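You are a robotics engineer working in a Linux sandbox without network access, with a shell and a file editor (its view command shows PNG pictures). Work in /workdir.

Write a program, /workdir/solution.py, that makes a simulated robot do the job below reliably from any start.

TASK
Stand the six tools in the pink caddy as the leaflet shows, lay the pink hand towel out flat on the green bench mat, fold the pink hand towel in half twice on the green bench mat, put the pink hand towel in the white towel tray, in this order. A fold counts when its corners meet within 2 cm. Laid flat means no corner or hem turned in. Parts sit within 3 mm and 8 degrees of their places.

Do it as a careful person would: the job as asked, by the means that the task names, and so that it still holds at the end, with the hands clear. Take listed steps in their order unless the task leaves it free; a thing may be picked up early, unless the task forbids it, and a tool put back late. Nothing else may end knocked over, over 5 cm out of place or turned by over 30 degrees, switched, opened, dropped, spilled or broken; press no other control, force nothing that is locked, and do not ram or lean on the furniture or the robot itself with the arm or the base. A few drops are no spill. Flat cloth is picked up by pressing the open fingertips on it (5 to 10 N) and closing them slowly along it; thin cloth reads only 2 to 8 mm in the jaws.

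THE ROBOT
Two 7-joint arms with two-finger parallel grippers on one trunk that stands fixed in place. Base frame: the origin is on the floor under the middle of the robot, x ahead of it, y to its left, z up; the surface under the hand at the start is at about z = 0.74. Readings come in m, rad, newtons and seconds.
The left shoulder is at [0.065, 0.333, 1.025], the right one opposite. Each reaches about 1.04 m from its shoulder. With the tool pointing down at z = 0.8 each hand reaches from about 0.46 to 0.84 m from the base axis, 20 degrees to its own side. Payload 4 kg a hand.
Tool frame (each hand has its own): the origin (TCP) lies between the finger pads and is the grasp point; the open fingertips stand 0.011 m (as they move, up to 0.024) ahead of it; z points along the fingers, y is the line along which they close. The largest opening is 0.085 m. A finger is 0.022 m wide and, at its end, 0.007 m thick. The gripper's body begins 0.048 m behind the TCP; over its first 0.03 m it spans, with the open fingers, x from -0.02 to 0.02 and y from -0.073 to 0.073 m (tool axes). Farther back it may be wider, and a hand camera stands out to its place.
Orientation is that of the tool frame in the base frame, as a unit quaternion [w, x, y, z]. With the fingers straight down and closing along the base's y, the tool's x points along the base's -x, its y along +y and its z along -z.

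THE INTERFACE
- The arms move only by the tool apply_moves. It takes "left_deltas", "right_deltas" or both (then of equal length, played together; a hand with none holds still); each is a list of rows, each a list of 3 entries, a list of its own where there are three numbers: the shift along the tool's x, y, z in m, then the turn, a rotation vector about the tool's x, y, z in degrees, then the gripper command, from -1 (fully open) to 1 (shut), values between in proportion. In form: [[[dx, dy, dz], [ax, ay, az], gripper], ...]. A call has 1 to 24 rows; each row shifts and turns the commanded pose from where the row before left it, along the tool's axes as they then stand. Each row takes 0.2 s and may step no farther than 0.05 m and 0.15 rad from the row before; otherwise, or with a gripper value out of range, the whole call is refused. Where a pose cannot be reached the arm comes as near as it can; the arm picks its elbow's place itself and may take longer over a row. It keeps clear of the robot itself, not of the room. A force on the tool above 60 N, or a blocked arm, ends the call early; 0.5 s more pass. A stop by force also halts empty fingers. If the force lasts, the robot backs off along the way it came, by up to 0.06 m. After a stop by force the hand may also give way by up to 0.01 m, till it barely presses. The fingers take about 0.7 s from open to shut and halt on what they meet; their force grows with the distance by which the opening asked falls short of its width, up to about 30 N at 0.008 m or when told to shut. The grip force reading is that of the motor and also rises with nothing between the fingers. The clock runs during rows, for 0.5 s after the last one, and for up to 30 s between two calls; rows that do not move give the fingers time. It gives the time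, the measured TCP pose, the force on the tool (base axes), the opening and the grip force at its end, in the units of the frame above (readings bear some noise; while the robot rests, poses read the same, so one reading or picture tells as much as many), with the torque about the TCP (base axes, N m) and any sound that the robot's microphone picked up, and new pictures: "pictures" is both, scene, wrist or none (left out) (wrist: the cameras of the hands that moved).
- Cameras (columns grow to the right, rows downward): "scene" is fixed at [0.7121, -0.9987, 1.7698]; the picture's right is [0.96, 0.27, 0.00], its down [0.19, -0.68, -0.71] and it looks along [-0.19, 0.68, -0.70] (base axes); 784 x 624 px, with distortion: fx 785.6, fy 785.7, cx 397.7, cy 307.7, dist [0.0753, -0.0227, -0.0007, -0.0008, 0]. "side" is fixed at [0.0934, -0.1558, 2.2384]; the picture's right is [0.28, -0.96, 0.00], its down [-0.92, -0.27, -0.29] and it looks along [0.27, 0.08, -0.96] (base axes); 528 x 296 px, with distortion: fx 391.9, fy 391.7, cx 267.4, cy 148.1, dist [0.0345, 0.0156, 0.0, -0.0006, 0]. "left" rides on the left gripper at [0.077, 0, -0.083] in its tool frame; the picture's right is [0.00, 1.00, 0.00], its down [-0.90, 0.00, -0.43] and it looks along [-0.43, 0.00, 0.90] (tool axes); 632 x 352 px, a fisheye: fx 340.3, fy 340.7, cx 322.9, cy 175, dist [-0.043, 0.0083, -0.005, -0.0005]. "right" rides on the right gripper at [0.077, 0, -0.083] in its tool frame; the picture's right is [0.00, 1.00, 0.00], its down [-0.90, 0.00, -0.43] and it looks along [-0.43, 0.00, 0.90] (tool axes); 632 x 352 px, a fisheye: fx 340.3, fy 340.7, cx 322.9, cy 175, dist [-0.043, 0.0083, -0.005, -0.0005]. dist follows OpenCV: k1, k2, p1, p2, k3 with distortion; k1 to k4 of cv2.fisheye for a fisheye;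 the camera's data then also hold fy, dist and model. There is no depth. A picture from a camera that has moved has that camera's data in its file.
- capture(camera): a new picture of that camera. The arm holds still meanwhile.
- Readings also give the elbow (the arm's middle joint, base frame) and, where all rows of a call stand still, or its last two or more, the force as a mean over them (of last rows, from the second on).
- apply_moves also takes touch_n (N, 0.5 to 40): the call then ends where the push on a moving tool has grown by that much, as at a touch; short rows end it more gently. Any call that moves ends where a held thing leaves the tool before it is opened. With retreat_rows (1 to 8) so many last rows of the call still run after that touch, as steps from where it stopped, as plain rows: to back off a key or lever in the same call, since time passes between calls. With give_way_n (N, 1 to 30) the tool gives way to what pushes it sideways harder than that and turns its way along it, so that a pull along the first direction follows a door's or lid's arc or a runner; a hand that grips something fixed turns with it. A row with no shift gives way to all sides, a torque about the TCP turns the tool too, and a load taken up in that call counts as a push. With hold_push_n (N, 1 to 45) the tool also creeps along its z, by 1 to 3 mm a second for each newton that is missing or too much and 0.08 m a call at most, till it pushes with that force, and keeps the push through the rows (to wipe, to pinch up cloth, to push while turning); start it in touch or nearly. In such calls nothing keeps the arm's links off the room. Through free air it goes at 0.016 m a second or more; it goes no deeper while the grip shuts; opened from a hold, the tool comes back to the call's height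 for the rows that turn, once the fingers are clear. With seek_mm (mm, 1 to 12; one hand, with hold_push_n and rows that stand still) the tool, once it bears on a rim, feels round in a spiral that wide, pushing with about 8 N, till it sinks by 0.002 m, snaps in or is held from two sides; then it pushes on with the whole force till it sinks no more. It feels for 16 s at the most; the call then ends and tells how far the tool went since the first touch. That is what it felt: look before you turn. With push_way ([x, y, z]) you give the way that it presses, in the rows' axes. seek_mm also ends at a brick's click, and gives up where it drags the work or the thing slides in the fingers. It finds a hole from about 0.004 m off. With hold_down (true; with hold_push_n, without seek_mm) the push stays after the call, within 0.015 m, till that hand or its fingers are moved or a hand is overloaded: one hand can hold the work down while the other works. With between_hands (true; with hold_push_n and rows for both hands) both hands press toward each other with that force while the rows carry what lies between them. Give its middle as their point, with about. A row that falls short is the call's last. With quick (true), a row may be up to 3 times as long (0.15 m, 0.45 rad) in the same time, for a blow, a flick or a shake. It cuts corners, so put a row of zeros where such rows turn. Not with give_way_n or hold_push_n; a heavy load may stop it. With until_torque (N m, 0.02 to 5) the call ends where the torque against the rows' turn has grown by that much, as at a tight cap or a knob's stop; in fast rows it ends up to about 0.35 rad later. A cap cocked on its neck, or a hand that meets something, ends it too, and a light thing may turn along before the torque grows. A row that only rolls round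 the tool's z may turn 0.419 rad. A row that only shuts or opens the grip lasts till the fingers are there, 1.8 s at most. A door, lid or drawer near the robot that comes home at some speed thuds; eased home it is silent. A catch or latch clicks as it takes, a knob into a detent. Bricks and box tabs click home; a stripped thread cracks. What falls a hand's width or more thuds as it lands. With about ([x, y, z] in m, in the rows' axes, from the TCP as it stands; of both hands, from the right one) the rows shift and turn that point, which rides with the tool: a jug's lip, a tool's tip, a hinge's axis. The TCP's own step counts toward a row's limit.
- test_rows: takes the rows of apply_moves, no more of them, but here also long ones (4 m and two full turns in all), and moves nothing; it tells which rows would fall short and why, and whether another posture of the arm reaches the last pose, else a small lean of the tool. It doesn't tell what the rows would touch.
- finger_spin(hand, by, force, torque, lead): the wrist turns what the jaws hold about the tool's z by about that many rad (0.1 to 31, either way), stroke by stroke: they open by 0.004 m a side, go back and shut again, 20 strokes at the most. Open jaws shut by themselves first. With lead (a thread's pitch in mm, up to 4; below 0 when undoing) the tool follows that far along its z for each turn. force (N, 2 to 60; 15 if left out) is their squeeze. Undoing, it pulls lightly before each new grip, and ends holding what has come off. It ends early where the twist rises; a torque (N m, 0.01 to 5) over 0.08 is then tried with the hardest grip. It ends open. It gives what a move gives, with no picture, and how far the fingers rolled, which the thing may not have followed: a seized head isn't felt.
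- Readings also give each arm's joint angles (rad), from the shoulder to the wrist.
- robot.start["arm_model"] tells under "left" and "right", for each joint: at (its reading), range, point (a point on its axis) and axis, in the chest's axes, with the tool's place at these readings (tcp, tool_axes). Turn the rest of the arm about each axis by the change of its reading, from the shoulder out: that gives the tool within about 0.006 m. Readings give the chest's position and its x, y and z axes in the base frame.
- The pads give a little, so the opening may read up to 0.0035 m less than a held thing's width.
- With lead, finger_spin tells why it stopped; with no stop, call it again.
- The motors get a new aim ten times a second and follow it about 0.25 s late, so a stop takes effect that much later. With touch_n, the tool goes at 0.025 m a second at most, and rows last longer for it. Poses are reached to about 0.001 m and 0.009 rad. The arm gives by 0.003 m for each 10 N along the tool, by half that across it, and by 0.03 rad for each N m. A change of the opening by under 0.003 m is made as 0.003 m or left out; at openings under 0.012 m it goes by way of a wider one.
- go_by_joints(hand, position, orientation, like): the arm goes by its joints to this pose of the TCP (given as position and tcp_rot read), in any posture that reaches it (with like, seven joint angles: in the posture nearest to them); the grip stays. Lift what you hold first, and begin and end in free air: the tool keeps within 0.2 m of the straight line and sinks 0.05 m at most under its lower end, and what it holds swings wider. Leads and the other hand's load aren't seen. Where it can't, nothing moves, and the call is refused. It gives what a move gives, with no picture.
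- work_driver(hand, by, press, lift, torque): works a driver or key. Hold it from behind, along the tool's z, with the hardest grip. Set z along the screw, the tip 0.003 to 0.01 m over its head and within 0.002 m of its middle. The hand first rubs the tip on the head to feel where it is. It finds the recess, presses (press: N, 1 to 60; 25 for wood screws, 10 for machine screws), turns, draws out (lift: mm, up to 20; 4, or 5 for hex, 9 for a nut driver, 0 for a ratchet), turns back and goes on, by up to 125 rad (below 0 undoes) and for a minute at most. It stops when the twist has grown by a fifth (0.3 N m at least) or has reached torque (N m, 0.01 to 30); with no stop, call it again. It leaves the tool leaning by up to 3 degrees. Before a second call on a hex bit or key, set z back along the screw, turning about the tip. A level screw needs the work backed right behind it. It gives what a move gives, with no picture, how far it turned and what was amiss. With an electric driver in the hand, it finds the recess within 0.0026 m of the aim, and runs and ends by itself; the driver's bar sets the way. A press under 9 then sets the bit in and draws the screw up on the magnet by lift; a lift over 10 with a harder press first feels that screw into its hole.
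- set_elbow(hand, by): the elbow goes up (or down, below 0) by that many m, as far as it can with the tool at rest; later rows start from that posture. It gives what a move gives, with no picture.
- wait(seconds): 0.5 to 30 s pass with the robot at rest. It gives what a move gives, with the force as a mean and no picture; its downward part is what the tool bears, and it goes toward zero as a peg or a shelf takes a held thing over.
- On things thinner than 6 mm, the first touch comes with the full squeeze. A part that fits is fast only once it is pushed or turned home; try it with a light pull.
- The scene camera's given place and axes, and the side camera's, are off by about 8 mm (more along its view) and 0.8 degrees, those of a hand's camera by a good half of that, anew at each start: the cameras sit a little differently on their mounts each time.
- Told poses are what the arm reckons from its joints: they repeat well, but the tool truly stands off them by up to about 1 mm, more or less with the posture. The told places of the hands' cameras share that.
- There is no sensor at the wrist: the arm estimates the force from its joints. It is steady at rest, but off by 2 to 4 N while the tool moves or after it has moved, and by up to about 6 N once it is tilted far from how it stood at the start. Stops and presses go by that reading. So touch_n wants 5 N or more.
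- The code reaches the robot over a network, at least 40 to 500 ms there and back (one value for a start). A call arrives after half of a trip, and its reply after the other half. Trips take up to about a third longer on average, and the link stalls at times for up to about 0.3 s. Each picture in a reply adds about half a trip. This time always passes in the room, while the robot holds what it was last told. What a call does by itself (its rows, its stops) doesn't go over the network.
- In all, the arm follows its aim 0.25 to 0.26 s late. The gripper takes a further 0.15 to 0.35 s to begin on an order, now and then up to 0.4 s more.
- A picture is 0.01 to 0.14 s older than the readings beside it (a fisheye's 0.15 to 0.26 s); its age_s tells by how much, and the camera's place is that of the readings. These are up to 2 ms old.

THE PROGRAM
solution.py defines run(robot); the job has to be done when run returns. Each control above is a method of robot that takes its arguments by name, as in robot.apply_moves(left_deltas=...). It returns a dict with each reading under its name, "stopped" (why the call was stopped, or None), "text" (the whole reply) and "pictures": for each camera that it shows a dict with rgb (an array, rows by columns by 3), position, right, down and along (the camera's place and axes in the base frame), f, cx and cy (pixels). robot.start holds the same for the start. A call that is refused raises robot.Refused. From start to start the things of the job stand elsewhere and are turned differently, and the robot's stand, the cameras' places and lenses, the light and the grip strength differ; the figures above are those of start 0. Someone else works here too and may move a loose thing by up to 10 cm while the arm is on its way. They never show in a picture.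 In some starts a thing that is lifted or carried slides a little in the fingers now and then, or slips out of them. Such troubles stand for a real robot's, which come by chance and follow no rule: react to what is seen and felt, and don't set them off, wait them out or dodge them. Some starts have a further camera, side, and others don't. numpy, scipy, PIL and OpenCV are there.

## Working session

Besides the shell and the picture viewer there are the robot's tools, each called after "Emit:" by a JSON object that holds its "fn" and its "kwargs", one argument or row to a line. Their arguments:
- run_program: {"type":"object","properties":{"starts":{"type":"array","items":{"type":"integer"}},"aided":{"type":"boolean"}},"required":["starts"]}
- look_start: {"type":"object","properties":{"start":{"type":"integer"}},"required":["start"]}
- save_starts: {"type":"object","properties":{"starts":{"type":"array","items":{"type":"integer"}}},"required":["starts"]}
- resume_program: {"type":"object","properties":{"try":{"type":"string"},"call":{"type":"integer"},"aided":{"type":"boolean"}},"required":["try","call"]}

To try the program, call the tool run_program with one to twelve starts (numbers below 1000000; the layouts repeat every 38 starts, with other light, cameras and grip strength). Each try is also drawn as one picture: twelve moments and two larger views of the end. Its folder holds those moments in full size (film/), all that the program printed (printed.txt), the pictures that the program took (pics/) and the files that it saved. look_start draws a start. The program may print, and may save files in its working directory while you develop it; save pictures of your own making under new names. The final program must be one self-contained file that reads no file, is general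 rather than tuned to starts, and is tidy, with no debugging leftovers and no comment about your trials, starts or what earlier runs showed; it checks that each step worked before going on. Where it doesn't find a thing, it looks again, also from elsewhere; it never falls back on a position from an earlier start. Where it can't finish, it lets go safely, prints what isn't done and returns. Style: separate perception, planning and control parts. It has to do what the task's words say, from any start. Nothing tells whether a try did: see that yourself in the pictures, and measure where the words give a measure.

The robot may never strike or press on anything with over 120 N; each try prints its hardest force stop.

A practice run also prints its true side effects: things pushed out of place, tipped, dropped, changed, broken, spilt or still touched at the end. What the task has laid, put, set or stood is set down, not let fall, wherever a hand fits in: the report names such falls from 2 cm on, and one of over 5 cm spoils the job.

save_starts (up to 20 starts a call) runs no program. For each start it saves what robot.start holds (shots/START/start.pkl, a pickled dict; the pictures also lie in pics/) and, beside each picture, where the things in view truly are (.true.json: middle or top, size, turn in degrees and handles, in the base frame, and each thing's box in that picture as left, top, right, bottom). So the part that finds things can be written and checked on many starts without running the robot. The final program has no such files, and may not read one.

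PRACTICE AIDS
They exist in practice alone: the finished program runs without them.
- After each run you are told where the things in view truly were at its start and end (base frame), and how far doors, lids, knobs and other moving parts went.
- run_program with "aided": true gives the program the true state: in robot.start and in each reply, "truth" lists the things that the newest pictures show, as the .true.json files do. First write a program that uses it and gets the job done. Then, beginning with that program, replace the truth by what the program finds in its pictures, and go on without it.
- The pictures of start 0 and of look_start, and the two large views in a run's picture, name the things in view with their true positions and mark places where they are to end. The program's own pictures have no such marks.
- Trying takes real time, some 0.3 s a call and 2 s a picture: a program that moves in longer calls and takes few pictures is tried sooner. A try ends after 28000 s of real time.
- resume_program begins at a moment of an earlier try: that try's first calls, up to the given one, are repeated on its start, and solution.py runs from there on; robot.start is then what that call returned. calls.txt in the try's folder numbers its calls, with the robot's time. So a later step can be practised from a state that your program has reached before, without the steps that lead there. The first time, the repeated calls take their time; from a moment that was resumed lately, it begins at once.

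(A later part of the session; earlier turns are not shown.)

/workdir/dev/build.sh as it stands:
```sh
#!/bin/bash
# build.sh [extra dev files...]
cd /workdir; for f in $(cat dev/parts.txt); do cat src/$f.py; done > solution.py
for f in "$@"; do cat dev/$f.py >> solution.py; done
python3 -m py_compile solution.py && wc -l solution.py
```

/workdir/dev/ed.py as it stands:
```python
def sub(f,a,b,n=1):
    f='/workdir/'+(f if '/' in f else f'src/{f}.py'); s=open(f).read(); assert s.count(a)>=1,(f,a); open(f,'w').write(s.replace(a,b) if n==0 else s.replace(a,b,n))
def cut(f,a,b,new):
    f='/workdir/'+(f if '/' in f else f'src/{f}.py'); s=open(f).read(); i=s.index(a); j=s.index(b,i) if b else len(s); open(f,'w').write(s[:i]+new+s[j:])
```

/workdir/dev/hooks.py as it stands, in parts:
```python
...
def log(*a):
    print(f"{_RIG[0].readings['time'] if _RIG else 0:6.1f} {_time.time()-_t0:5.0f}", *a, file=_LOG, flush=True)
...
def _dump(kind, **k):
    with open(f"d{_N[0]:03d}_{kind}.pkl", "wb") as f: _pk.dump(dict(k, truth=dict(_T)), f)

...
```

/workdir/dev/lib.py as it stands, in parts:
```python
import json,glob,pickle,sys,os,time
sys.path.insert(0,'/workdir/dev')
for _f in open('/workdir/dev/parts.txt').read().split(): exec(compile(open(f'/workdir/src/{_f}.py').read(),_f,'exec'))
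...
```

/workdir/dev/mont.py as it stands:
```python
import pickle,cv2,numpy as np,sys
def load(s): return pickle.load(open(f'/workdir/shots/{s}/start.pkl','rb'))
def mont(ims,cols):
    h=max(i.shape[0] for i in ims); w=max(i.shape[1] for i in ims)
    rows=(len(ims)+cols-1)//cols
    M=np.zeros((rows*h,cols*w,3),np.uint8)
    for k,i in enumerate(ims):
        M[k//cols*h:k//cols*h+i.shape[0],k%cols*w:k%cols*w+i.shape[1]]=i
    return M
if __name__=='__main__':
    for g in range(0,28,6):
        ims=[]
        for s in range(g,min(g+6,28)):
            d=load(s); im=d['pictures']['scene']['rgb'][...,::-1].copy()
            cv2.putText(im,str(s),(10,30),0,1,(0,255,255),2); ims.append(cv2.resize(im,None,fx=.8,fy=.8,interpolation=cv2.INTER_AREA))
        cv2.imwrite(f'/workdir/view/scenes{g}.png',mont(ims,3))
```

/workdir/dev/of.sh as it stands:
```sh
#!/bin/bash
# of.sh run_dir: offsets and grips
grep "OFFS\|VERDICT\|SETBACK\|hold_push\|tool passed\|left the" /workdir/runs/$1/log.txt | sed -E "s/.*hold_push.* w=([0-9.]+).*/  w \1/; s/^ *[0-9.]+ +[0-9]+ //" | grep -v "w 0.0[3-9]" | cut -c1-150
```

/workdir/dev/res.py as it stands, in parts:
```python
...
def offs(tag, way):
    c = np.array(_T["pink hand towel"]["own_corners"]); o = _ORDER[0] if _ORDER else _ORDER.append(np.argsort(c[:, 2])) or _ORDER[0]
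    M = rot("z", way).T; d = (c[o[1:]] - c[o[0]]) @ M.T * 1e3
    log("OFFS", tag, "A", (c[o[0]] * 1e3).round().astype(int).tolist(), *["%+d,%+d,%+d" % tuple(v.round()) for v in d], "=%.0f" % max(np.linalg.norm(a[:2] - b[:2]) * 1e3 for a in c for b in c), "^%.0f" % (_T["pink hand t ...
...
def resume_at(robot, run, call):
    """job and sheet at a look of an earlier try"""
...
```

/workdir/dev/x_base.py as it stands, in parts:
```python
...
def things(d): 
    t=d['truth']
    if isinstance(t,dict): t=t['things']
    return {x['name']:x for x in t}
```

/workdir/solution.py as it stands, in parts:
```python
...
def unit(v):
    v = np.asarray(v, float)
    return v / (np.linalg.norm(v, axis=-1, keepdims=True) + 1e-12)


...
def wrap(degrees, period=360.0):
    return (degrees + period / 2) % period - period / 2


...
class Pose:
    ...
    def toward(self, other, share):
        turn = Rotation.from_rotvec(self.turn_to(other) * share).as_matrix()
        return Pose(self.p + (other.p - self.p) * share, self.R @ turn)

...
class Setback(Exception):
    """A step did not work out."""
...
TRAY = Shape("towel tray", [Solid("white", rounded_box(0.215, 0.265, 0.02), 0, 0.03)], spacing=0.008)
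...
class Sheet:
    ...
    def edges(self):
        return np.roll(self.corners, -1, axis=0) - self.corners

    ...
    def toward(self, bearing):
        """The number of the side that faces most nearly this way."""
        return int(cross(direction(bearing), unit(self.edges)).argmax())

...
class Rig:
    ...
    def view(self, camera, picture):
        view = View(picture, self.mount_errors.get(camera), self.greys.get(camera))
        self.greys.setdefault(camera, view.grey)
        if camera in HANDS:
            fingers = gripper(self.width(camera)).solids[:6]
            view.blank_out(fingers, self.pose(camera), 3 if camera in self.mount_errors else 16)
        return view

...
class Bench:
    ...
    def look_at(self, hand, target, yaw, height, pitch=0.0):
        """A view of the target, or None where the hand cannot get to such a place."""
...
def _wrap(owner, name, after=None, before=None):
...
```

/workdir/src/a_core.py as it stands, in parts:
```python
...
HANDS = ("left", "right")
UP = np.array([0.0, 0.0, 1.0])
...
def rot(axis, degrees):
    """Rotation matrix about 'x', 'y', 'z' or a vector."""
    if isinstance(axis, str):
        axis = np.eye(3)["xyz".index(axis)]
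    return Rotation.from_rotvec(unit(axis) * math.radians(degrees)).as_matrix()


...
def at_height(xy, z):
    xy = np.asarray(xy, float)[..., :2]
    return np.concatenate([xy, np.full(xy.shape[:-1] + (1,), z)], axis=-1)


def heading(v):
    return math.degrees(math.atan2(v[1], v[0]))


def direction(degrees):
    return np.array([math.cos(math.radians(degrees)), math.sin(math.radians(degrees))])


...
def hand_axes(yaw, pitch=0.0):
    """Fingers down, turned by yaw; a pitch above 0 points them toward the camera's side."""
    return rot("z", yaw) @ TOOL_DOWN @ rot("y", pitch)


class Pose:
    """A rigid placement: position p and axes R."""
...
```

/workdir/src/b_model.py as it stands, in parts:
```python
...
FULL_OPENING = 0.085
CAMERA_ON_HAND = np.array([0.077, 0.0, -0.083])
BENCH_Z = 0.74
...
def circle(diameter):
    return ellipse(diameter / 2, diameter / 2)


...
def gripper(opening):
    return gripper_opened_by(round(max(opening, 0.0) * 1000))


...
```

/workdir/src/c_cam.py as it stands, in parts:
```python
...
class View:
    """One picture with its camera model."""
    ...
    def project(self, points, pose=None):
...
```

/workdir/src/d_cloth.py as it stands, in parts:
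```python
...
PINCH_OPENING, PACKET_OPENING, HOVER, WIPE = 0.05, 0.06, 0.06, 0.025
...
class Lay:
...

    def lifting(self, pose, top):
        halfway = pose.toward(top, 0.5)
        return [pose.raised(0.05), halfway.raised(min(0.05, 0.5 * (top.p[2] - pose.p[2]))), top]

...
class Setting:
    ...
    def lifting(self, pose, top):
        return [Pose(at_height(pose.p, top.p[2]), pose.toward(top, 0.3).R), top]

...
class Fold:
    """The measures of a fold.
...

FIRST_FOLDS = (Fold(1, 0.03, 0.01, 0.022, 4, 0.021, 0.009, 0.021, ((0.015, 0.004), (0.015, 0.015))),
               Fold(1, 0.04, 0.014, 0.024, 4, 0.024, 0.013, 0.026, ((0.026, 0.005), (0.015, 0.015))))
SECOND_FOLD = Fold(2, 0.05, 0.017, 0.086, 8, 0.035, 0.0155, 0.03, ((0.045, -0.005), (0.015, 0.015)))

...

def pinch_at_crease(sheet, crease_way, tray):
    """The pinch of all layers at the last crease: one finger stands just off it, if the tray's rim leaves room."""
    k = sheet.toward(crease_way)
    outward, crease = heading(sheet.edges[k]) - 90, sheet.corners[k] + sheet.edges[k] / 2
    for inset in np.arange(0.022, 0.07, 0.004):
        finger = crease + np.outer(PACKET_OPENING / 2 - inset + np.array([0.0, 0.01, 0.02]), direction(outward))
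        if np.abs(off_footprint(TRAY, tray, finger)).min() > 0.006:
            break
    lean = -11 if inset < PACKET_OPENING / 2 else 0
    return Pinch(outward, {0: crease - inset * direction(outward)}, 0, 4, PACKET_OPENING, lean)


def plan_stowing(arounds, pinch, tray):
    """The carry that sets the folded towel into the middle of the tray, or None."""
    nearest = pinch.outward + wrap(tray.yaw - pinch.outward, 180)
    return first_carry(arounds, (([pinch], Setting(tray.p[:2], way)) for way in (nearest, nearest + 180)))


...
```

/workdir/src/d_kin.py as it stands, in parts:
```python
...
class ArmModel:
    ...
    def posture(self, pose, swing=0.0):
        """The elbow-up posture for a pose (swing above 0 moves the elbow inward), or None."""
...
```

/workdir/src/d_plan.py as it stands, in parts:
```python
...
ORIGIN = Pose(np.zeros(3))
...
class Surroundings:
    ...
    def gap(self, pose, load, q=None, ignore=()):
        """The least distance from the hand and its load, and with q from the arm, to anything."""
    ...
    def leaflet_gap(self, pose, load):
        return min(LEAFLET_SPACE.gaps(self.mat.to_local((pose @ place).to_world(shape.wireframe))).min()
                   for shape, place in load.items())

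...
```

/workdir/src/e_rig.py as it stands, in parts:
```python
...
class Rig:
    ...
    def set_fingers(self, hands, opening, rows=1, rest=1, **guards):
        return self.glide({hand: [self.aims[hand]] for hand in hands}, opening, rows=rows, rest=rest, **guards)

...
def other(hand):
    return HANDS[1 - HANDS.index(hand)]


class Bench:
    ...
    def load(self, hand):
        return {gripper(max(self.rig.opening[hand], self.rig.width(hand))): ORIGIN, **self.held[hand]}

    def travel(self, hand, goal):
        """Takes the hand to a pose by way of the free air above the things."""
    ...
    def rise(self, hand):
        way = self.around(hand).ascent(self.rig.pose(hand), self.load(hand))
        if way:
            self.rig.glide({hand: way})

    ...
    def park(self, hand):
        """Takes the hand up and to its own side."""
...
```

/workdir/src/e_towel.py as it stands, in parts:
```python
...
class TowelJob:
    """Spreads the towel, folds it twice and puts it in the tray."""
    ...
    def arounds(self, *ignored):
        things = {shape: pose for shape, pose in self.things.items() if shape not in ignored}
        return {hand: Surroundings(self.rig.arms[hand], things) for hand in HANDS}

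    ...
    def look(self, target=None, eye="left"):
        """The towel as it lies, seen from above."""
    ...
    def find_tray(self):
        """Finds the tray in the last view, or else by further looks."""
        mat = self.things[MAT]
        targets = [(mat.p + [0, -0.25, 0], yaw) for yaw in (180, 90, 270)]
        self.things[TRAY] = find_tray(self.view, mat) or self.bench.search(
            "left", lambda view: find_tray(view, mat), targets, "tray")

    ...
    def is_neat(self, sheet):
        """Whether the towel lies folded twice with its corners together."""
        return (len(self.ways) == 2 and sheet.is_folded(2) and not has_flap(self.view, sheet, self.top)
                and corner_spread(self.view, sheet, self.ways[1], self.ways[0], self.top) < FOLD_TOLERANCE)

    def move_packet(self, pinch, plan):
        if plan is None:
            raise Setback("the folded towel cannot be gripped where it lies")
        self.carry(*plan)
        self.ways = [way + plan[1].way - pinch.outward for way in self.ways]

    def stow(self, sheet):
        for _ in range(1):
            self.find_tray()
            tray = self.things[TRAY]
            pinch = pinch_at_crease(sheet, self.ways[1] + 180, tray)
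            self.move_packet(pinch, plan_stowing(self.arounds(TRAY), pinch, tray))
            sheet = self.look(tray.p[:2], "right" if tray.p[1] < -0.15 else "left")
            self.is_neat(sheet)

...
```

View /workdir/view/v.png

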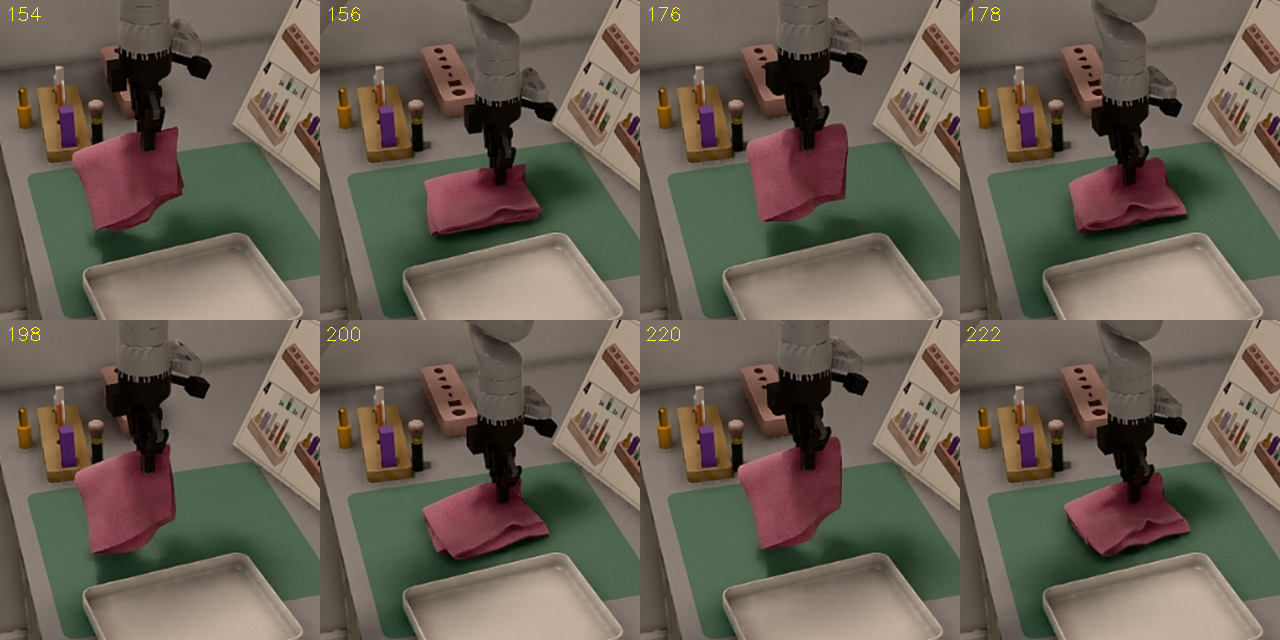

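```bash
cd /workdir; python3 dev/f1.py '050_*'; echo; python3 dev/f1.py '053_*'; grep -A32 "F1$" runs/053_start44/log.txt | cut -c1-250
```

```text
1  len 358 hem 8 slide 10+31+1 Fz 8 E-F -24 la +1^16 tip-E 10 over -13^17 || len 357 hem 5 slide 6+33+0 Fz 3 E-F -18 la +0^21 tip-E 18 over -0^13
2  len 358 hem 6 slide 4+35+0 Fz 7 E-F -22 la +0^21 tip-E 16 over -6^12 || len 357 hem 8 slide 4+32+0 Fz 3 E-F -12 la +1^25 tip-E 16 over +4^14
3  len 356 hem 2 slide 3+32+2 Fz 5 E-F -22 la +1^6 tip-E 3 over -17^8 || len 355 hem 5 slide 3+34+0 Fz 3 E-F -14 la -0^24 tip-E 17 over +3^16
5  len 352 hem 6 slide 1+96+-1 Fz 8 E-F -17 la +0^18 tip-E 16 over -2^13 || len 359 hem 6 slide 8+92+2 Fz 3 E-F -16 la -1^25 tip-E 14 over -0^12
7  len 356 hem 8 slide 4+65+0 Fz 5 E-F -17 la -1^25 tip-E 15 over -2^13 || len 358 hem 8 slide 7+64+0 Fz 3 E-F -17 la -0^31 tip-E 19 over +2^10
8  len 358 hem 5 slide 7+3+-2 Fz 6 E-F -12 la +2^10 tip-E 14 over -0^10 || len 358 hem 4 slide 9+0+0 Fz 4 E-F -25 la +1^30 tip-E 19 over -6^10
9  len 358 hem 8 slide 9+58+0 Fz 7 E-F -21 la -0^24 tip-E 18 over -3^12 || len 356 hem 6 slide 7+61+-0 Fz 3 E-F -8 la +0^25 tip-E 15 over +7^13
10 len 358 hem 3 slide 9+0+0 Fz 4 E-F -18 la -0^21 tip-E 18 over -0^11 || len 352 hem 4 slide 6+0+0 Fz 5 E-F -25 la -0^33 tip-E 18 over -7^10
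11 len 355 hem 1 slide 5+0+1 Fz 4 E-F -17 la -1^22 tip-E 15 over -1^9 || len 357 hem 6 slide 16+-6+0 Fz 4 E-F -34 la -1^28 tip-E 30 over -4^10
14 len 357 hem 3 slide 8+0+0 Fz 4 E-F -18 la -0^18 tip-E 14 over -4^9 || len 358 hem 6 slide 11+-1+-0 Fz 4 E-F -23 la -0^30 tip-E 15 over -8^12
15 len 358 hem 8 slide 4+92+1 Fz 7 E-F -19 la +1^10 tip-E 3 over -15^8 || len 357 hem 8 slide 5+92+0 Fz 3 E-F -14 la +1^29 tip-E 20 over +5^12

4  len 358 hem 11 slide 4+2+0 Fz 7 E-F -12 la -0^24 tip-E 19 over +7^12 || len 357 hem 7 slide 6+1+0 Fz 3 E-F -22 la +1^32 tip-E 17 over -5^12
12 len 356 hem 7 slide 12+0+-1 Fz 4 E-F -21 la +0^19 tip-E 18 over -4^22 || len 355 hem 6 slide 8+0+0 Fz 4 E-F -27 la +0^26 tip-E 16 over -11^10
38 len 357 hem 5 slide 8+4+2 Fz 6 E-F -25 la +1^11 tip-E 9 over -14^8 || len 352 hem 8 slide 22+-2+1 Fz 3 E-F -29 la -1^17 tip-E 47 over +19^17
44 len 358 hem 11 slide 5+61+-0 Fz 3 E-F -23 la -0^17 tip-E 14 over -9^11 || len 355 hem 8 slide 13+56+0 Fz 7 E-F -14 la -0^33 tip-E 32 over +18^6
54 len 357 hem 9 slide 11+3+-1 Fz 7 E-F -27 la +0^38 tip-E 26 over -2^9 || len 357 hem 8 slide 30+-2+-0 Fz 3 E-F -39 la -2^11 tip-E 47 over +9^21
57 len 357 hem 5 slide 8+2+0 Fz 4 E-F -19 la -0^23 tip-E 20 over +0^12 || len 357 hem 9 slide 12+-1+-1 Fz 4 E-F -27 la -0^25 tip-E 19 over -9^10
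61 len 357 hem 8 slide 13+7+-2 Fz 3 E-F -23 la -0^35 tip-E 26 over +1^9 || len 353 hem 9 slide 11+0+0 Fz 3 E-F -16 la +1^33 tip-E 21 over +5^13
62 len 357 hem 9 slide 7+5+0 Fz 7 E-F -15 la -0^31 tip-E 23 over +8^9 || len 355 hem 9 slide 11+-1+0 Fz 3 E-F -29 la -1^36 tip-E 23 over -6^7
64 len 357 hem 11 slide 7+1+-1 Fz 7 E-F -21 la +0^25 tip-E 17 over -5^11 || len 357 hem 9 slide 3+2+0 Fz 3 E-F -14 la -0^30 tip-E 18 over +4^12
65 len 357 hem 8 slide 8+11+-5 Fz 7 E-F -13 la +2^12 tip-E 8 over -10^9 || len 358 hem 7 slide 7+1+0 Fz 3 E-F -16 la -1^29 tip-E 20 over +4^13
 184.4   427 CARRY left [ 0.4578 -0.0105  0.7644] yaw 89 cost 0.0 right [ 0.4551 -0.2446  0.7644] yaw 89 cost 0.0 way -0.7227263811285166 end 0 kind F1
 190.3   432   #65 apply 1  | l [0.4987, -0.1251, 1.1305] e=[-0.1 -0.1 -0.1] [ 0.  -0.1 -0.1] F=[-1.2, 0.5, -0.7] w=0.0301 gf=0.0 | r [0.5647, -0.4548, 1.0398] e=[-0.3  0.2 -0.2] [-0.1 -0.   0.2] F=[0.2, -0.7, 0.7] w=0.0301 gf=0.1  
 196.8   439   #66 go_by   | l [0.4583, 0.0696, 0.9309] e=[ 0.5  0.1 -0.1] [-0.1  0.1 -0.2] F=[0.1, 0.8, 0.6] w=0.0301 gf=0.1  
 203.0   445   #67 go_by   | r [0.4555, -0.3246, 0.9309] e=[ 0.4  0.  -0.1] [-0.   0.2 -0.3] F=[0.4, -1.4, 0.1] w=0.0301 gf=0.0  
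 204.6   448   #68 apply 5  | l [0.458, -0.0107, 0.8692] e=[ 0.2 -0.2 -0.2] [-0.2  0.  -0.2] F=[-0.7, 0.9, 0.2] w=0.0301 gf=0.0 | r [0.4559, -0.2441, 0.8692] e=[ 0.8  0.5 -0.2] [-0.1  0.1 -0.3] F=[-1.0, -1.0, 1.1] w=0.0301 gf=0.0  
 204.6   450   #69 capture left
 204.6   450 CORNER [3.5 2.5] true [[4.7, -0.7]]
 204.6   451   #70 capture right
 204.6   451 CORNER [6.  1.5] true [[4.4, 1.5]]
 206.6   453   #71 apply 5  | l [0.4545, -0.0082, 0.7784] e=[ 0.1 -0.3  0. ] [-0.1  0.1 -0.2] F=[-1.8, 1.2, 0.9] w=0.0301 gf=0.0 | r [0.4489, -0.246, 0.7784] e=[-0.2  0.   0. ] [ 0.1  0.1 -0.3] F=[-0.1, 0.0, 1.0] w=0.0301 gf=0.2  
 208.2   456   #72 apply 5 {'touch_n': 10} | l [0.4549, -0.0082, 0.7652] e=[ 0.5 -0.3  2.8] [ 0.1  0.3 -0.3] F=[-2.8, 1.5, 4.7] w=0.0301 gf=0.8 | r [0.4504, -0.2461, 0.7651] e=[ 1.3 -0.1  2.7] [ 0.5  0.2 -0.2] F=[0.1, -2.3, 5.4] w=0.0301 gf=0.6  
 209.8   461   #73 apply 5 {'hold_push_n': 8} | l [0.4558, -0.0084, 0.765] e=[ 1.4 -0.5  2.6] [ 0.3  0.2 -0.3] F=[-2.6, 2.7, 8.1] w=0.0304 gf=0.3 | r [0.4505, -0.2461, 0.7649] e=[ 1.4 -0.1  2.5] [ 0.4  0.1 -0.2] F=[-0.4, -2.4, 9.9] w=0.0304 gf=1.1  
 212.1   469   #74 apply 5 {'hold_push_n': 8} | l [0.4567, -0.0116, 0.7712] e=[0. 0. 0.] [0. 0. 0.] F=[-0.2, 0.1, 3.7] w=0.0043 gf=7.8 | r [0.4504, -0.2457, 0.7672] e=[0. 0. 0.] [0. 0. 0.] F=[1.1, -0.7, 3.1] w=0.0052 gf=2.3 stopped in row 4 (right ha
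 214.2   475   #75 apply 5  | l [0.4563, -0.0109, 0.7757] e=[0. 0. 0.] [0. 0. 0.] F=[-0.8, -0.3, 0.5] w=0.0023 gf=44.8 | r [0.4502, -0.2451, 0.7739] e=[-0.2  0.6 -1.3] [ 0.1 -0.1  0. ] F=[1.0, -0.4, 0.7] w=0.0016 gf=45.1  
 214.2   475 TOWEL hang [[458, 7, 754], [451, -259, 762], [784, -275, 747], [798, -1, 743]] sides [266, 334, 274, 340] diag [431, 433] open 0.99 top 0.762
 218.6   492   #76 apply 19  | l [0.5523, -0.0006, 0.8899] e=[ 0.2 -0.3  0.4] [ 0.1 -0.3  0.1] F=[-2.9, -0.7, 0.7] w=0.0023 gf=44.8 | r [0.5538, -0.2414, 0.8888] e=[ 0.3 -0.1 -1.5] [-0.1 -0.2 -0.1] F=[1.1, 0.3, 0.1] w=0.0016 gf=44.7  
 218.6   493   #77 capture left
 218.6   493 CORNER [3. 1.] true [[-0.5, -0.7]]
 218.6   495   #78 capture right
 218.6   495 CORNER [-1.5  2.5] true [[-6.0, 0.3]]
 222.5   507   #79 apply 14  | l [0.714, 0.0051, 0.7847] e=[-0.2 -0.3  1.8] [ 0.2 -0.1  0.3] F=[-1.5, -1.2, 1.6] w=0.0023 gf=45.0 | r [0.7142, -0.2394, 0.7837] e=[ 0.9  0.3 -1.3] [-0.  -0.2 -0.1] F=[-0.9, 0.5, 1.7] w=0.0016 gf=44.7  
 222.5   507 TOWEL laid [[714, 13, 757], [714, -253, 773], [728, -270, 746], [737, 7, 743]] sides [266, 35, 277, 28] diag [284, 263] open 0.49 top 0.777
 229.1   528   #80 apply 4  | l [0.7141, 0.0052, 0.7844] e=[-0.1 -0.2  1.5] [-0.  -0.1  0.4] F=[-1.6, 0.2, 0.8] w=0.0216 gf=0.1 | r [0.7139, -0.24, 0.7837] e=[ 0.6 -0.3 -1.3] [-0.  -0.2 -0.1] F=[0.5, 0.3, -0.3] w=0.0209 gf=0.1  
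 230.2   531   #81 apply 2  | l [0.7285, 0.0054, 0.7876] e=[-0.7  0.2  0.7] [-0.  -0.1  0.4] F=[-1.1, 1.1, 0.7] w=0.0216 gf=0.0 | r [0.7284, -0.2401, 0.7871] e=[ 0.1 -0.2 -1.9] [-0.1 -0.2 -0.1] F=[-0.4, -1.3, 0.3] w=0.0209 gf=0.0  
 231.4   534   #82 apply 3  | l [0.7436, 0.0045, 0.8031] e=[-0.6 -0.5  1.2] [-0.  -0.1  0.4] F=[-1.0, 0.8, 1.1] w=0.0216 gf=0.0 | r [0.7437, -0.2403, 0.8014] e=[ 0.4 -0.2 -2.6] [-0.1 -0.2 -0.1] F=[0.2, -0.8, 0.0] w=0.0209 gf=0.1  
 232.9   535   #83 apply 4  | l [0.7406, 0.0056, 0.8623] e=[-0.2 -0.4  0.4] [-0.  -0.1  0.4] F=[-1.5, 1.2, 0.4] w=0.0216 gf=0.0 | r [0.7444, -0.2403, 0.8631] e=[ 1.1 -0.2 -0.9] [-0.  -0.2 -0.1] F=[0.6, 0.5, 0.3] w=0.0209 gf=0.1  
 234.7   537   #84 apply 6  | l [0.7267, 0.0896, 0.9329] e=[ 0.4 -0.7  1.9] [0.2 0.1 0.4] F=[-1.4, -0.6, 0.4] w=0.0216 gf=0.0 | r [0.7441, -0.3206, 0.9291] e=[ 1.2 -0.4 -1.9] [-0.  -0.3 -0.1] F=[1.3, -0.5, 0.5] w=0.0209 gf=0.1  
 240.9   542   #85 go_by   | r [0.5652, -0.455, 1.0397] e=[ 0.2  0.  -0.3] [ 0.2 -0.1 -0.1] F=[0.9, 0.4, -0.1] w=0.0209 gf=0.0  
 242.5   544   #86 apply 1  | l [0.7263, 0.0902, 0.9318] e=[ 0.  -0.1  0.8] [-0.  -0.1  0.4] F=[-0.3, -0.2, 0.1] w=0.0851 gf=0.1  
 250.2   552   #87 go_by   | l [0.4985, -0.1248, 1.1303] e=[-0.3  0.2 -0.3] [ 0.  -0.1  0.4] F=[-1.9, 0.8, -2.0] w=0.0851 gf=0.2  
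 250.2   554   #88 capture left
 250.2   554 TOWEL look [[728, 12, 751], [746, -256, 746], [728, -269, 745], [737, 6, 743]] sides [269, 22, 275, 13] diag [281, 262] open 0.5 top 0.76
 250.2   554 SHEET [[559, 11], [571, -267], [746, -267], [737, 13]] sides [278. 175. 280. 178.] dent 8.2 blunt [ 5.  1. 11.  4.] area 0.496
```

```bash
cd /workdir; grep -n "def plan_look" -A22 src/d_plan.py; grep -n "def hand_axes" -A6 src/*.py; cat src/c_cam.py; grep -h "stopped in row" runs/053_start44/log.txt | sed 's/.*stopped/stopped/' | sort | uniq -c
```

```text
118:def plan_look(around, target, yaw, height, pitch=0.0):
119-    """A hand pose from which its camera sees the target from so high, clear of the fingers."""
120-    load = {gripper(FULL_OPENING): ORIGIN}
121-    toward_middle = unit(around.mat.p + [-0.1, 0.1, 0] - at_height(target, BENCH_Z))
122-    for retreat, lean in itertools.product((0.0, 0.04, 0.08, 0.14, 0.22), (0, 10, -10, 20)):
123-        R = hand_axes(yaw, pitch + lean)
124-        ray = R @ rot("y", -17) @ UP
125-        pose = Pose(at_height(target, BENCH_Z) + ray * height / ray[2] - R @ CAMERA_ON_HAND + retreat * toward_middle, R)
126-        pose = pose.raised(max(0.0, CEILING - lowest(load, pose)))
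127-        q = around.arm.posture(pose)
128-        if q is not None and around.arm.joint_margin(q) > 0.1 and q[3] > 0.3:
129-            if min(around.gap(pose, load, q), around.leaflet_gap(pose, load) + 0.01) > 0.02:
130-                return pose
131-    return None
132-
133-
134-# ---------------------------------------------------------------- gripping and standing tools
135-
136-PLAY, PAD_LENGTH = 0.014, 0.025
137-BEST_MERIT = 0.02
138-
139-
140-@dataclass
src/a_core.py:55:def hand_axes(yaw, pitch=0.0):
src/a_core.py-56-    """Fingers down, turned by yaw; a pitch above 0 points them toward the camera's side."""
src/a_core.py-57-    return rot("z", yaw) @ TOOL_DOWN @ rot("y", pitch)
src/a_core.py-58-
src/a_core.py-59-
src/a_core.py-60-class Pose:
src/a_core.py-61-    """A rigid placement: position p and axes R."""


# ======================================================================================
# Perception
# ======================================================================================


def grey_of(rgb, known=None):
    """The logarithm of the colour that the grey bench top has in a picture.

    With the grey that the same camera showed before, only the brightness is found anew.
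    """
    pixels = np.log(cv2.blur(rgb, (5, 5))[::4, ::4].reshape(-1, 3) + 6.0)
    pixels = pixels[pixels.mean(axis=1) > 4.2]
    grey = np.full(3, 5.1) if known is None else known
    for width in (0.25, 0.1, 0.05) if known is None else (0.06,):
        plain = pixels[np.ptp(pixels - grey, axis=1) < width]
        if len(plain) > 600:
            cast = np.median(plain - plain.mean(axis=1, keepdims=True), axis=0) if known is None else grey
            grey = cast - cast.mean() + np.median(plain.mean(axis=1))
    return grey


def ramp(value, low, high, soft):
    return np.clip((value - low) / soft + 0.5, 0, 1) * np.clip((high - value) / soft + 0.5, 0, 1)


def colour_match(tones, colour):
    """How well (0 to 1) the tones, as View.tones gives them, fit a named colour."""
    (hue, saturation, light), (hues, saturations, lights) = tones, COLOURS[colour]
    match = ramp(light, *lights, 0.06) * ramp(saturation, *saturations, 0.03)
    if hues:
        half = (hues[1] - hues[0]) / 2
        match = match * ramp(wrap(hue - hues[0] - half), -half, half, 3.0)
    return match.astype(np.float32)


def sample(image, pixels):
    """Bilinear lookup at any array of pixel positions; 0 outside the picture."""
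    flat = np.asarray(pixels, np.float32).reshape(-1, 2)
    grid = np.resize(flat, (len(flat) // 1024 + 1, 1024, 2))
    values = cv2.remap(image, grid, None, cv2.INTER_LINEAR).reshape((-1,) + image.shape[2:])
    return values[:len(flat)].reshape(np.shape(pixels)[:-1] + image.shape[2:])


class View:
    """One picture with its camera model."""

    def __init__(self, picture, mount_error=None, known_grey=None):
        self.rgb = np.ascontiguousarray(picture["rgb"], np.uint8)
        self.image = cv2.GaussianBlur(self.rgb.astype(np.float32), (0, 0), 0.7)
        self.grey = grey_of(self.rgb, known_grey)
        self.image_tones = self.tones(self.image)
        self.usable = np.ones(self.rgb.shape[:2], np.float32)
        self.matches = {}
        u, _, v = np.linalg.svd(np.array([picture["right"], picture["down"], picture["along"]], float).T)
        self.told = Pose(picture["position"], u @ v)
        self.pose = self.told if mount_error is None else self.told.nudged(mount_error)
        self.focal = np.array([picture["f"], picture.get("fy", picture["f"])], float)
        self.centre = np.array([picture["cx"], picture["cy"]], float)
        self.dist = np.array(picture.get("dist", np.zeros(5)), float)
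        self.fisheye = picture.get("model") == "fisheye"

    def tones(self, colours):
        """Hue (degrees), saturation and lightness, with the camera's colour cast taken out."""
        red, green, blue = np.moveaxis((colours + 6.0) * np.exp(-self.grey).astype(np.float32), -1, 0)
        light = np.maximum(np.maximum(red, green), blue)
        hue = np.degrees(np.arctan2(math.sqrt(3) * (green - blue), 2 * red - green - blue))
        return hue, (light - np.minimum(np.minimum(red, green), blue)) / (light + 0.03), light

    def match(self, colour):
        if colour not in self.matches:
            self.matches[colour] = colour_match(self.image_tones, colour) * self.usable
        return self.matches[colour]

    def blank_out(self, solids, pose, border):
        """Marks what these solids cover, and so many pixels around, as not to be used."""
        for solid in solids:
            hull = cv2.convexHull(np.round(self.project(pose.to_world(solid.corners))).astype(np.int32))
            cv2.fillConvexPoly(self.usable, hull, 0.0)
            cv2.polylines(self.usable, [hull], True, 0.0, 2 * border)
        self.matches = {}

    def project(self, points, pose=None):
        X, k = (pose or self.pose).to_local(points), self.dist
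        if self.fisheye:
            r = np.hypot(X[..., 0], X[..., 1]) + 1e-12
            t = np.minimum(np.arctan2(r, X[..., 2]), 1.5)
            t2 = t * t
            xy = X[..., :2] * (t * (1 + t2 * (k[0] + t2 * (k[1] + t2 * (k[2] + t2 * k[3])))) / r)[..., None]
        else:
            x, y = np.moveaxis(np.clip(X[..., :2] / np.maximum(X[..., 2:], 1e-3), -1.5, 1.5), -1, 0)
            r2 = x * x + y * y
            gain = 1 + r2 * (k[0] + r2 * (k[1] + r2 * k[4]))
            xy = np.stack([x * gain + 2 * k[2] * x * y + k[3] * (r2 + 2 * x * x),
                           y * gain + 2 * k[3] * x * y + k[2] * (r2 + 2 * y * y)], axis=-1)
        return xy * self.focal + self.centre

    def shows(self, colour, points):
        return sample(self.match(colour), self.project(points))

    def covers(self, points):
        return sample(self.usable, self.project(points))
      2 stopped in row 4 (right hand): the force on the tool changed 
      1 stopped in row 4 (right hand): the held thing left the tool; 
      1 stopped in row 7 (right hand): the force on the tool changed 
```

```bash
cd /workdir; cat > dev/x13.py <<'EOF'
def peek(job, point, way, elevation, dist, off_axis=40):
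    """the camera looks at the point from the bearing 'way'"""
    pitch = -(90 - elevation) + off_axis
    R = hand_axes(way + 180, pitch); ray = R @ rot("y", -off_axis) @ UP
    pose = Pose(at_height(point, BENCH_Z + 0.01) - ray * dist - R @ CAMERA_ON_HAND, R)
    for hand in HANDS[::-1]:
        around = job.bench.around(hand); q = around.arm.posture(pose); load = {gripper(FULL_OPENING): ORIGIN}
        if q is None or min(around.gap(pose, load, q), around.leaflet_gap(pose, load) + 0.02) < 0.005: continue
        try:
            job.bench.park(other(hand)); job.bench.rise(hand); job.rig.set_fingers([hand], FULL_OPENING, rest=0)
            job.bench.travel(hand, pose); v = job.rig.look(hand)
        except Setback: continue
        log("VERDICT peek", hand, way, elevation, dist); _dump("peek", view=v.src, point=point, way=way, elevation=elevation); return v
    log("VERDICT nopeek", way, elevation, pose.p)
def run(robot):
    r, call = {4: (53, 107), 44: (53, 109), 12: (53, 117), 54: (53, 107), 57: (53, 107), 61: (53, 109), 62: (53, 109), 64: (53, 107), 65: (53, 109), 7: (50, 118), 9: (50, 116), 11: (50, 114)}[_START]
    job, sheet = resume_at(robot, r, call)
    hem, opn = job.ways
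    corner = sheet.corners[(sheet.corners @ (direction(hem) + direction(opn))).argmax()]
    diag = heading(direction(hem) + direction(opn))
    peek(job, corner, opn, 88, 0.18, 15)
    for way in (opn, diag, hem):
        for el, dist in ((50, 0.22), (28, 0.27)):
            peek(job, corner, way, el, dist)
EOF
dev/build.sh hooks res x13; cat > dev/pk.py <<'EOF'
# pk.py run...: zoomed peeks with the true corners marked
import sys,glob,pickle,cv2,numpy as np
sys.path.insert(0,'/workdir/dev'); from mont import mont
from lib import *
ims=[]
for d in sys.argv[1:]:
  for f in sorted(glob.glob(f'/workdir/runs/{d}/d*_peek.pkl')):
    D=pickle.load(open(f,'rb')); v=View(*D['view'][:3]); c=np.array(D['truth']['pink hand towel']['own_corners'])
    px=v.project(c); m=px.mean(axis=0); h=50; S=320/(2*h)
    M=np.array([[S,0,160-S*m[0]],[0,S,160-S*m[1]]]); im=cv2.warpAffine(v.rgb[...,::-1],M,(320,320),flags=cv2.INTER_CUBIC)
    for p,k in zip(px@M[:,:2].T+M[:,2],np.argsort(np.argsort(c[:,2]))): cv2.circle(im,tuple(np.round(p).astype(int)),2,[(255,0,0),(0,255,0),(0,255,255),(255,255,255)][k],-1)
    cv2.putText(im,f"{D['way']:.0f} {D['elevation']}",(5,20),0,.6,(0,255,255),1); ims.append(im)
cv2.imwrite('/workdir/view/v.png',mont(ims,4))
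EOF
cat dev/lib.py | head -20
```

```text
2613 solution.py
import json,glob,pickle,sys,os,time
sys.path.insert(0,'/workdir/dev')
for _f in open('/workdir/dev/parts.txt').read().split(): exec(compile(open(f'/workdir/src/{_f}.py').read(),_f,'exec'))
from mont import mont,load
from tab import truth
np.set_printoptions(precision=4,suppress=True,linewidth=200)
def rundir(run): return glob.glob(f'/workdir/runs/{run}')[0]
def readpic(f):
    d=json.load(open(f[:-4]+'.json')); d['rgb']=cv2.imread(f)[...,::-1].copy(); d['file']=f; return d
def pic(run,name): return readpic(f'{rundir(run)}/pics/{name}.png')
def pics(run,cam): return [readpic(f) for f in sorted(glob.glob(f'{rundir(run)}/pics/*_{cam}.png'))]
def ortho(v,o,ax,ay,w,h,res):
    g=np.array(o)+np.arange(w)[None,:,None]*res*np.array(ax)+np.arange(h)[:,None,None]*res*np.array(ay)
    uv=v.project(g).astype(np.float32); return cv2.remap(v.rgb,uv[...,0],uv[...,1],cv2.INTER_LINEAR)
def save(ims,cols=1,name='v'):
    if not isinstance(ims,list): ims=[ims]
    cv2.imwrite(f'/workdir/view/{name}.png',mont([i[...,::-1] for i in ims],cols))
```

Emit:
{"fn": "resume_program", "kwargs": {
  "try": "053_start62",
  "call": 109,
  "aided": true
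}}

```text
start 62: the program ran to its end; ended at 381 s after 17 calls; force stops 0; side effects: none; picture: runs/059_start62/film.png
truly, at the start (base frame, m): manicure caddy middle [0.573, 0.343, 0.76], turned 90.0 degrees; almond oil bottle middle [0.352, 0.248, 0.78], turned 87.0 degrees; shine block middle [0.413, 0.123, 0.789], turned -94.0 degrees; glass nail file middle [0.416, 0.163, 0.806], turned -94.0 degrees; dusting brush middle [0.466, 0.127, 0.789], turned -142.0 degrees; corrector pen middle [0.423, 0.245, 0.8], turned -94.0 degrees; balm stick middle [0.424, 0.285, 0.781], turned -94.0 degrees; pink hand towel middle [0.46, -0.14, 0.759], its own corners [[0.454, -0.104, 0.743], [0.386, -0.21, 0.743], [0.575, -0.218, 0.759], [0.589, -0.026, 0.744]], 40% lying open; green bench mat top [0.538, -0.12, 0.74], turned -90.0 degrees; towel tray top [0.507, -0.337, 0.744], turned -84.0 degrees; left manicure caddy parts board middle [0.42, 0.225, 0.752], turned -94.0 degrees; white towel tray middle [0.507, -0.337, 0.755], turned -84.0 degrees; manicure caddy leaflet middle [0.875, -0.037, 0.873], turned -74.0 degrees
truly, at the end (base frame, m): manicure caddy middle [0.573, 0.343, 0.76], turned 90.0 degrees; almond oil bottle middle [0.352, 0.248, 0.78], turned 87.0 degrees; shine block middle [0.413, 0.123, 0.789], turned -94.0 degrees; glass nail file middle [0.416, 0.163, 0.806], turned -94.0 degrees; dusting brush middle [0.466, 0.127, 0.789], turned -142.0 degrees; corrector pen middle [0.423, 0.245, 0.8], turned -94.0 degrees; balm stick middle [0.424, 0.285, 0.781], turned -94.0 degrees; pink hand towel middle [0.602, -0.122, 0.752], its own corners [[0.676, -0.196, 0.754], [0.688, -0.188, 0.746], [0.692, -0.177, 0.743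], [0.675, -0.189, 0.76]], 27% lying open; green bench mat top [0.538, -0.12, 0.74], turned -90.0 degrees; towel tray top [0.507, -0.34, 0.744], turned -84.0 degrees; white towel tray middle [0.507, -0.34, 0.755], turned -84.0 degrees; left manicure caddy parts board middle [0.42, 0.225, 0.752], turned -94.0 degrees; manicure caddy leaflet middle [0.875, -0.037, 0.873], turned -74.0 degrees
```

```bash
cd /workdir; dev/of.sh 059_start62; python3 dev/pk.py 059_start62
```

```text
VERDICT peek right -90.55086042251716 88 0.18
VERDICT peek right -90.55086042251716 50 0.22
VERDICT peek right -90.55086042251716 28 0.27
VERDICT nopeek -45.24599560861149 50 [ 0.7365 -0.2413  0.8355]
VERDICT nopeek -45.24599560861149 28 [ 0.7868 -0.2921  0.8286]
VERDICT nopeek 0.058869205294191936 50 [ 0.7556 -0.1955  0.8355]
VERDICT nopeek 0.058869205294191936 28 [ 0.827  -0.1954  0.8286]
```

View /workdir/view/v.png

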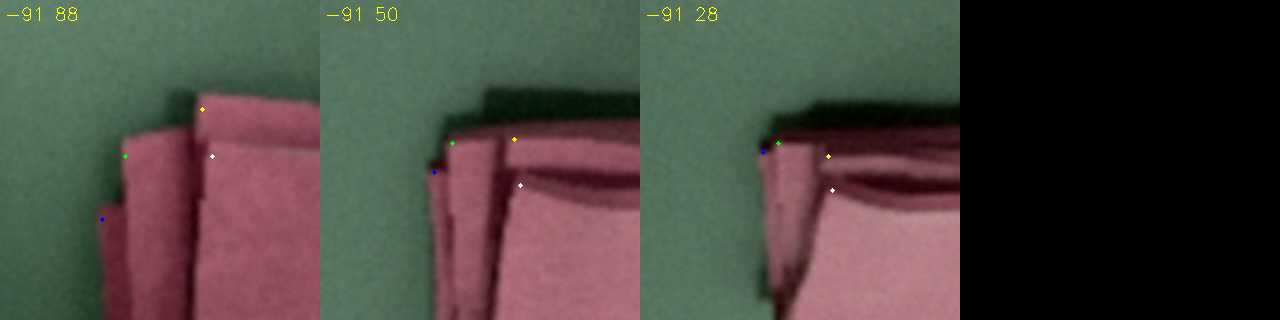

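```bash
cd /workdir; cp -r src src_bak_059; python3 - <<'EOF'
import sys; sys.path.insert(0,'dev')
from ed import sub, cut
f='src/d_cloth.py'
cut(f,'@dataclass\nclass Setting:','    def lifting(self, pose, top):\n        return [Pose(at_height','''@dataclass
class Setting:
    """How the folded towel is set down about a middle: it hangs by its crease till its open edge lands.

    It is held toward the side of its hems, so that the corners hang together. The other side
    droops and lands first, and the hand sweeps sideways to draw it out.
    """
    middle: np.ndarray
    way: float
    span, wipes = 0.0, False
    offset, sweep, shape = 0.04, 0.07, (1, 1, 0.5, 0.2, 0.05, 0)

    def curve(self, side, span):
        ahead = np.array([-0.078, -0.075, -0.045, -0.012, 0.018, 0.038])
        across = side * (self.offset + 0.012 - self.sweep * np.array(self.shape))
        height = np.array([0.175, 0.135, 0.105, 0.072, 0.045, 0.028])
        xy = self.middle + np.outer(ahead, direction(self.way)) + np.outer(across, direction(self.way + 90))
        return np.c_[xy, BENCH_Z + height]

''')
sub(f,'Fold(1, 0.03, 0.01, 0.022, 4, 0.021, 0.009, 0.021,','Fold(1, 0.026, 0.008, 0.022, 4, 0.021, 0.009, 0.021,')
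sub(f,'0.035, 0.0155, 0.03,','0.035, 0.0165, 0.03,')
sub(f,'def pinch_at_crease(sheet, crease_way, tray):','def pinch_at_crease(sheet, hem_way, open_way, tray):')
sub(f,'''    k = sheet.toward(crease_way)
    outward, crease = heading(sheet.edges[k]) - 90, sheet.corners[k] + sheet.edges[k] / 2
''','''    k, side = sheet.toward(open_way + 180), int(np.sign(wrap(open_way - hem_way)))
    outward = heading(sheet.edges[k]) - 90
    crease = sheet.corners[k] + sheet.edges[k] / 2 + side * Setting.offset * unit(sheet.edges[k])
''')
sub(f,'direction(outward)}, 0, 4, PACKET_OPENING, lean)','direction(outward)}, side, 4, PACKET_OPENING, lean)')
f='src/e_towel.py'
sub(f,'pinch_at_crease(sheet, self.ways[1] + 180, tray)','pinch_at_crease(sheet, *self.ways, tray)')
EOF
git -C /workdir status >/dev/null 2>&1; grep -n "FIRST_FOLDS =" src_bak_052/d_cloth.py runs/050_start1/solution.py; grep -n "^CEILING\|CEILING =" src/*.py
cat > dev/x14.py <<'EOF'
def peek(job, point, way, elevation, dist, off_axis=40):
    pitch = -(90 - elevation) + off_axis
    R = hand_axes(way + 180, pitch); ray = R @ rot("y", -off_axis) @ UP
    pose = Pose(at_height(point, BENCH_Z + 0.01) - ray * dist - R @ CAMERA_ON_HAND, R)
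    for hand in HANDS[::-1]:
        around = job.bench.around(hand); q = around.arm.posture(pose); load = {gripper(FULL_OPENING): ORIGIN}
        if q is None or min(around.gap(pose, load, q), around.leaflet_gap(pose, load) + 0.02) < 0.005: continue
        try:
            job.bench.park(other(hand)); job.bench.rise(hand); job.rig.set_fingers([hand], FULL_OPENING, rest=0)
            job.bench.travel(hand, pose); v = job.rig.look(hand)
        except Setback: continue
        _dump("peek", view=v.src, point=point, way=way, elevation=elevation, ways=job.ways); job.bench.rise(hand); return v
def close_up(job, sheet, corner, eye):
    job.bench.park(other(eye))
    for yaw in (180, 90, 270):
        v = job.bench.look_at(eye, corner, yaw, 0.25, 8)
        if v is not None:
            return _dump("close", view=v.src, corner=corner, ways=job.ways, outline=sheet.outline, far=job.view.src)
def inspect(job, sheet, eye):
    hem, opn = job.ways
    corner = sheet.corners[(sheet.corners @ (direction(hem) + direction(opn))).argmax()]
    job.is_neat(sheet); close_up(job, sheet, corner, eye); peek(job, corner, opn, 45, 0.24)
_START = int(__import__("os").path.basename(__import__("os").getcwd()).split("start")[1].split("_")[0])
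def variant(k):
    Setting.offset, Setting.sweep, Setting.shape = [(0.04, 0.07, (1, 1, 0.5, 0.2, 0.05, 0)), (0.04, 0.075, (1, 1, 0.75, 0.35, 0.1, 0)), (0.05, 0.085, (1, 1, 0.55, 0.25, 0.05, 0))][(_START + k) % 3]
    log("VERDICT v%d" % ((_START + k) % 3))
def _stow(self, sheet):
    if len(self.ways) < 2: raise Setback("no second fold")
    inspect(self, sheet, "left")
    for k in range(3):
        variant(k)
        self.find_tray(); tray = self.things[TRAY]; eye = "right" if tray.p[1] < -0.15 else "left"
        pinch = pinch_at_crease(sheet, *self.ways, tray)
        self.move_packet(pinch, plan_stowing(self.arounds(TRAY), pinch, tray))
        sheet = self.look(tray.p[:2], eye)
        inspect(self, sheet, eye)
TowelJob.stow = _stow
def _f1(r, job, *a):
    k = r[0].toward(job.ways[0])
    for c in r[0].corners[[k, (k + 1) % 4]]: close_up(job, r[0], c, "left")
_wrap(TowelJob, "fold_once", _f1)
EOF
cat > dev/x15.py <<'EOF'
def run(robot):
    job, sheet = resume_at(robot, 53, 109)
    job.stow(sheet)
EOF
dev/build.sh hooks res x14 x15
```

```text
src/d_plan.py:6:CEILING = BENCH_Z + CADDY_FLOOR + max(tool.height for tool in TOOLS) + 0.025
2641 solution.py
```

Emit:
{"fn": "resume_program", "kwargs": {
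  "try": "053_start62",
  "call": 109,
  "aided": true
}}

```text
start 62: the program ran to its end; ended at 533 s after 92 calls; force stops 0; side effects: none; picture: runs/060_start62/film.png
truly, at the start (base frame, m): manicure caddy middle [0.573, 0.343, 0.76], turned 90.0 degrees; almond oil bottle middle [0.352, 0.248, 0.78], turned 87.0 degrees; shine block middle [0.413, 0.123, 0.789], turned -94.0 degrees; glass nail file middle [0.416, 0.163, 0.806], turned -94.0 degrees; dusting brush middle [0.466, 0.127, 0.789], turned -142.0 degrees; corrector pen middle [0.423, 0.245, 0.8], turned -94.0 degrees; balm stick middle [0.424, 0.285, 0.781], turned -94.0 degrees; pink hand towel middle [0.46, -0.14, 0.759], its own corners [[0.454, -0.104, 0.743], [0.386, -0.21, 0.743], [0.575, -0.218, 0.759], [0.589, -0.026, 0.744]], 40% lying open; green bench mat top [0.538, -0.12, 0.74], turned -90.0 degrees; towel tray top [0.507, -0.337, 0.744], turned -84.0 degrees; left manicure caddy parts board middle [0.42, 0.225, 0.752], turned -94.0 degrees; white towel tray middle [0.507, -0.337, 0.755], turned -84.0 degrees; manicure caddy leaflet middle [0.875, -0.037, 0.873], turned -74.0 degrees
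truly, at the end (base frame, m): manicure caddy middle [0.573, 0.343, 0.76], turned 90.0 degrees; almond oil bottle middle [0.352, 0.248, 0.78], turned 87.0 degrees; shine block middle [0.413, 0.123, 0.789], turned -94.0 degrees; glass nail file middle [0.416, 0.163, 0.806], turned -94.0 degrees; dusting brush middle [0.466, 0.127, 0.789], turned -142.0 degrees; corrector pen middle [0.423, 0.245, 0.8], turned -94.0 degrees; balm stick middle [0.424, 0.285, 0.781], turned -94.0 degrees; pink hand towel middle [0.523, -0.325, 0.76], its own corners [[0.611, -0.383, 0.75], [0.584, -0.382, 0.753], [0.599, -0.396, 0.747], [0.609, -0.369, 0.76]], 25% lying open; green bench mat top [0.538, -0.12, 0.74], turned -90.0 degrees; towel tray top [0.507, -0.339, 0.744], turned -84.0 degrees; white towel tray middle [0.507, -0.339, 0.755], turned -84.0 degrees; left manicure caddy parts board middle [0.42, 0.225, 0.752], turned -94.0 degrees
```

```bash
cd /workdir; grep "TOWEL\|VERD\|CARRY\|SETB\|SHEET" runs/060_start62/log.txt | cut -c1-200; ls runs/060_start62; cat runs/060_start62/printed.txt
```

```text
 348.1     1 TOWEL look [[676, -196, 754], [688, -188, 746], [692, -177, 743], [675, -189, 760]] sides [16, 12, 27, 9] diag [27, 19] open 0.27 top 0.774
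 348.1     1 VERDICT est16
 353.4     8 VERDICT v2
 353.4    10 CARRY right [ 0.6551 -0.0655  0.764 ] yaw 180 cost 0.0 way 96.00000000008399 kind L4
 400.7    95 TOWEL look [[617, -396, 749], [595, -393, 747], [594, -376, 747], [614, -381, 758]] sides [22, 17, 23, 18] diag [31, 25] open 0.26 top 0.784
 400.7    95 SHEET [[426, -276], [448, -420], [619, -399], [596, -262]] sides [145. 173. 139. 170.] dent 6.3 blunt [10.  3.  3.  2.] area 0.246
 400.7    95 VERDICT est16
 416.5   112 VERDICT v0
 416.5   113 CARRY right [ 0.5523 -0.2842  0.764 ] yaw -175 cost 0.0 way -263.999999999916 kind L4
 458.6   213 TOWEL look [[628, -390, 755], [610, -391, 752], [608, -395, 747], [621, -378, 762]] sides [18, 7, 26, 16] diag [22, 20] open 0.25 top 0.788
 458.6   213 SHEET [[437, -281], [460, -424], [629, -392], [603, -259]] sides [144. 172. 135. 168.] dent 5.0 blunt [6. 4. 2. 1.] area 0.239
 458.6   213 VERDICT flap
 474.3   228 VERDICT v1
 474.3   230 CARRY right [ 0.5624 -0.2831  0.764 ] yaw -172 cost 0.0 way -263.999999999916 kind L4
 517.1   315 TOWEL look [[611, -383, 750], [584, -382, 753], [599, -396, 747], [609, -369, 760]] sides [27, 21, 32, 17] diag [18, 29] open 0.25 top 0.788
 517.1   315 SHEET [[431, -266], [446, -408], [612, -389], [603, -256]] sides [143. 167. 134. 172.] dent 6.2 blunt [7. 4. 6. 1.] area 0.235
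 517.1   315 VERDICT est19
calls.txt
d003_carry.pkl
d003_close.pkl
d023_towel.pkl
d026_close.pkl
d031_peek.pkl
d032_carry.pkl
d053_towel.pkl
d056_close.pkl
d061_peek.pkl
d062_carry.pkl
d083_towel.pkl
d086_close.pkl
d091_peek.pkl
film
film.png
log.txt
pics
printed.txt
solution.py
```

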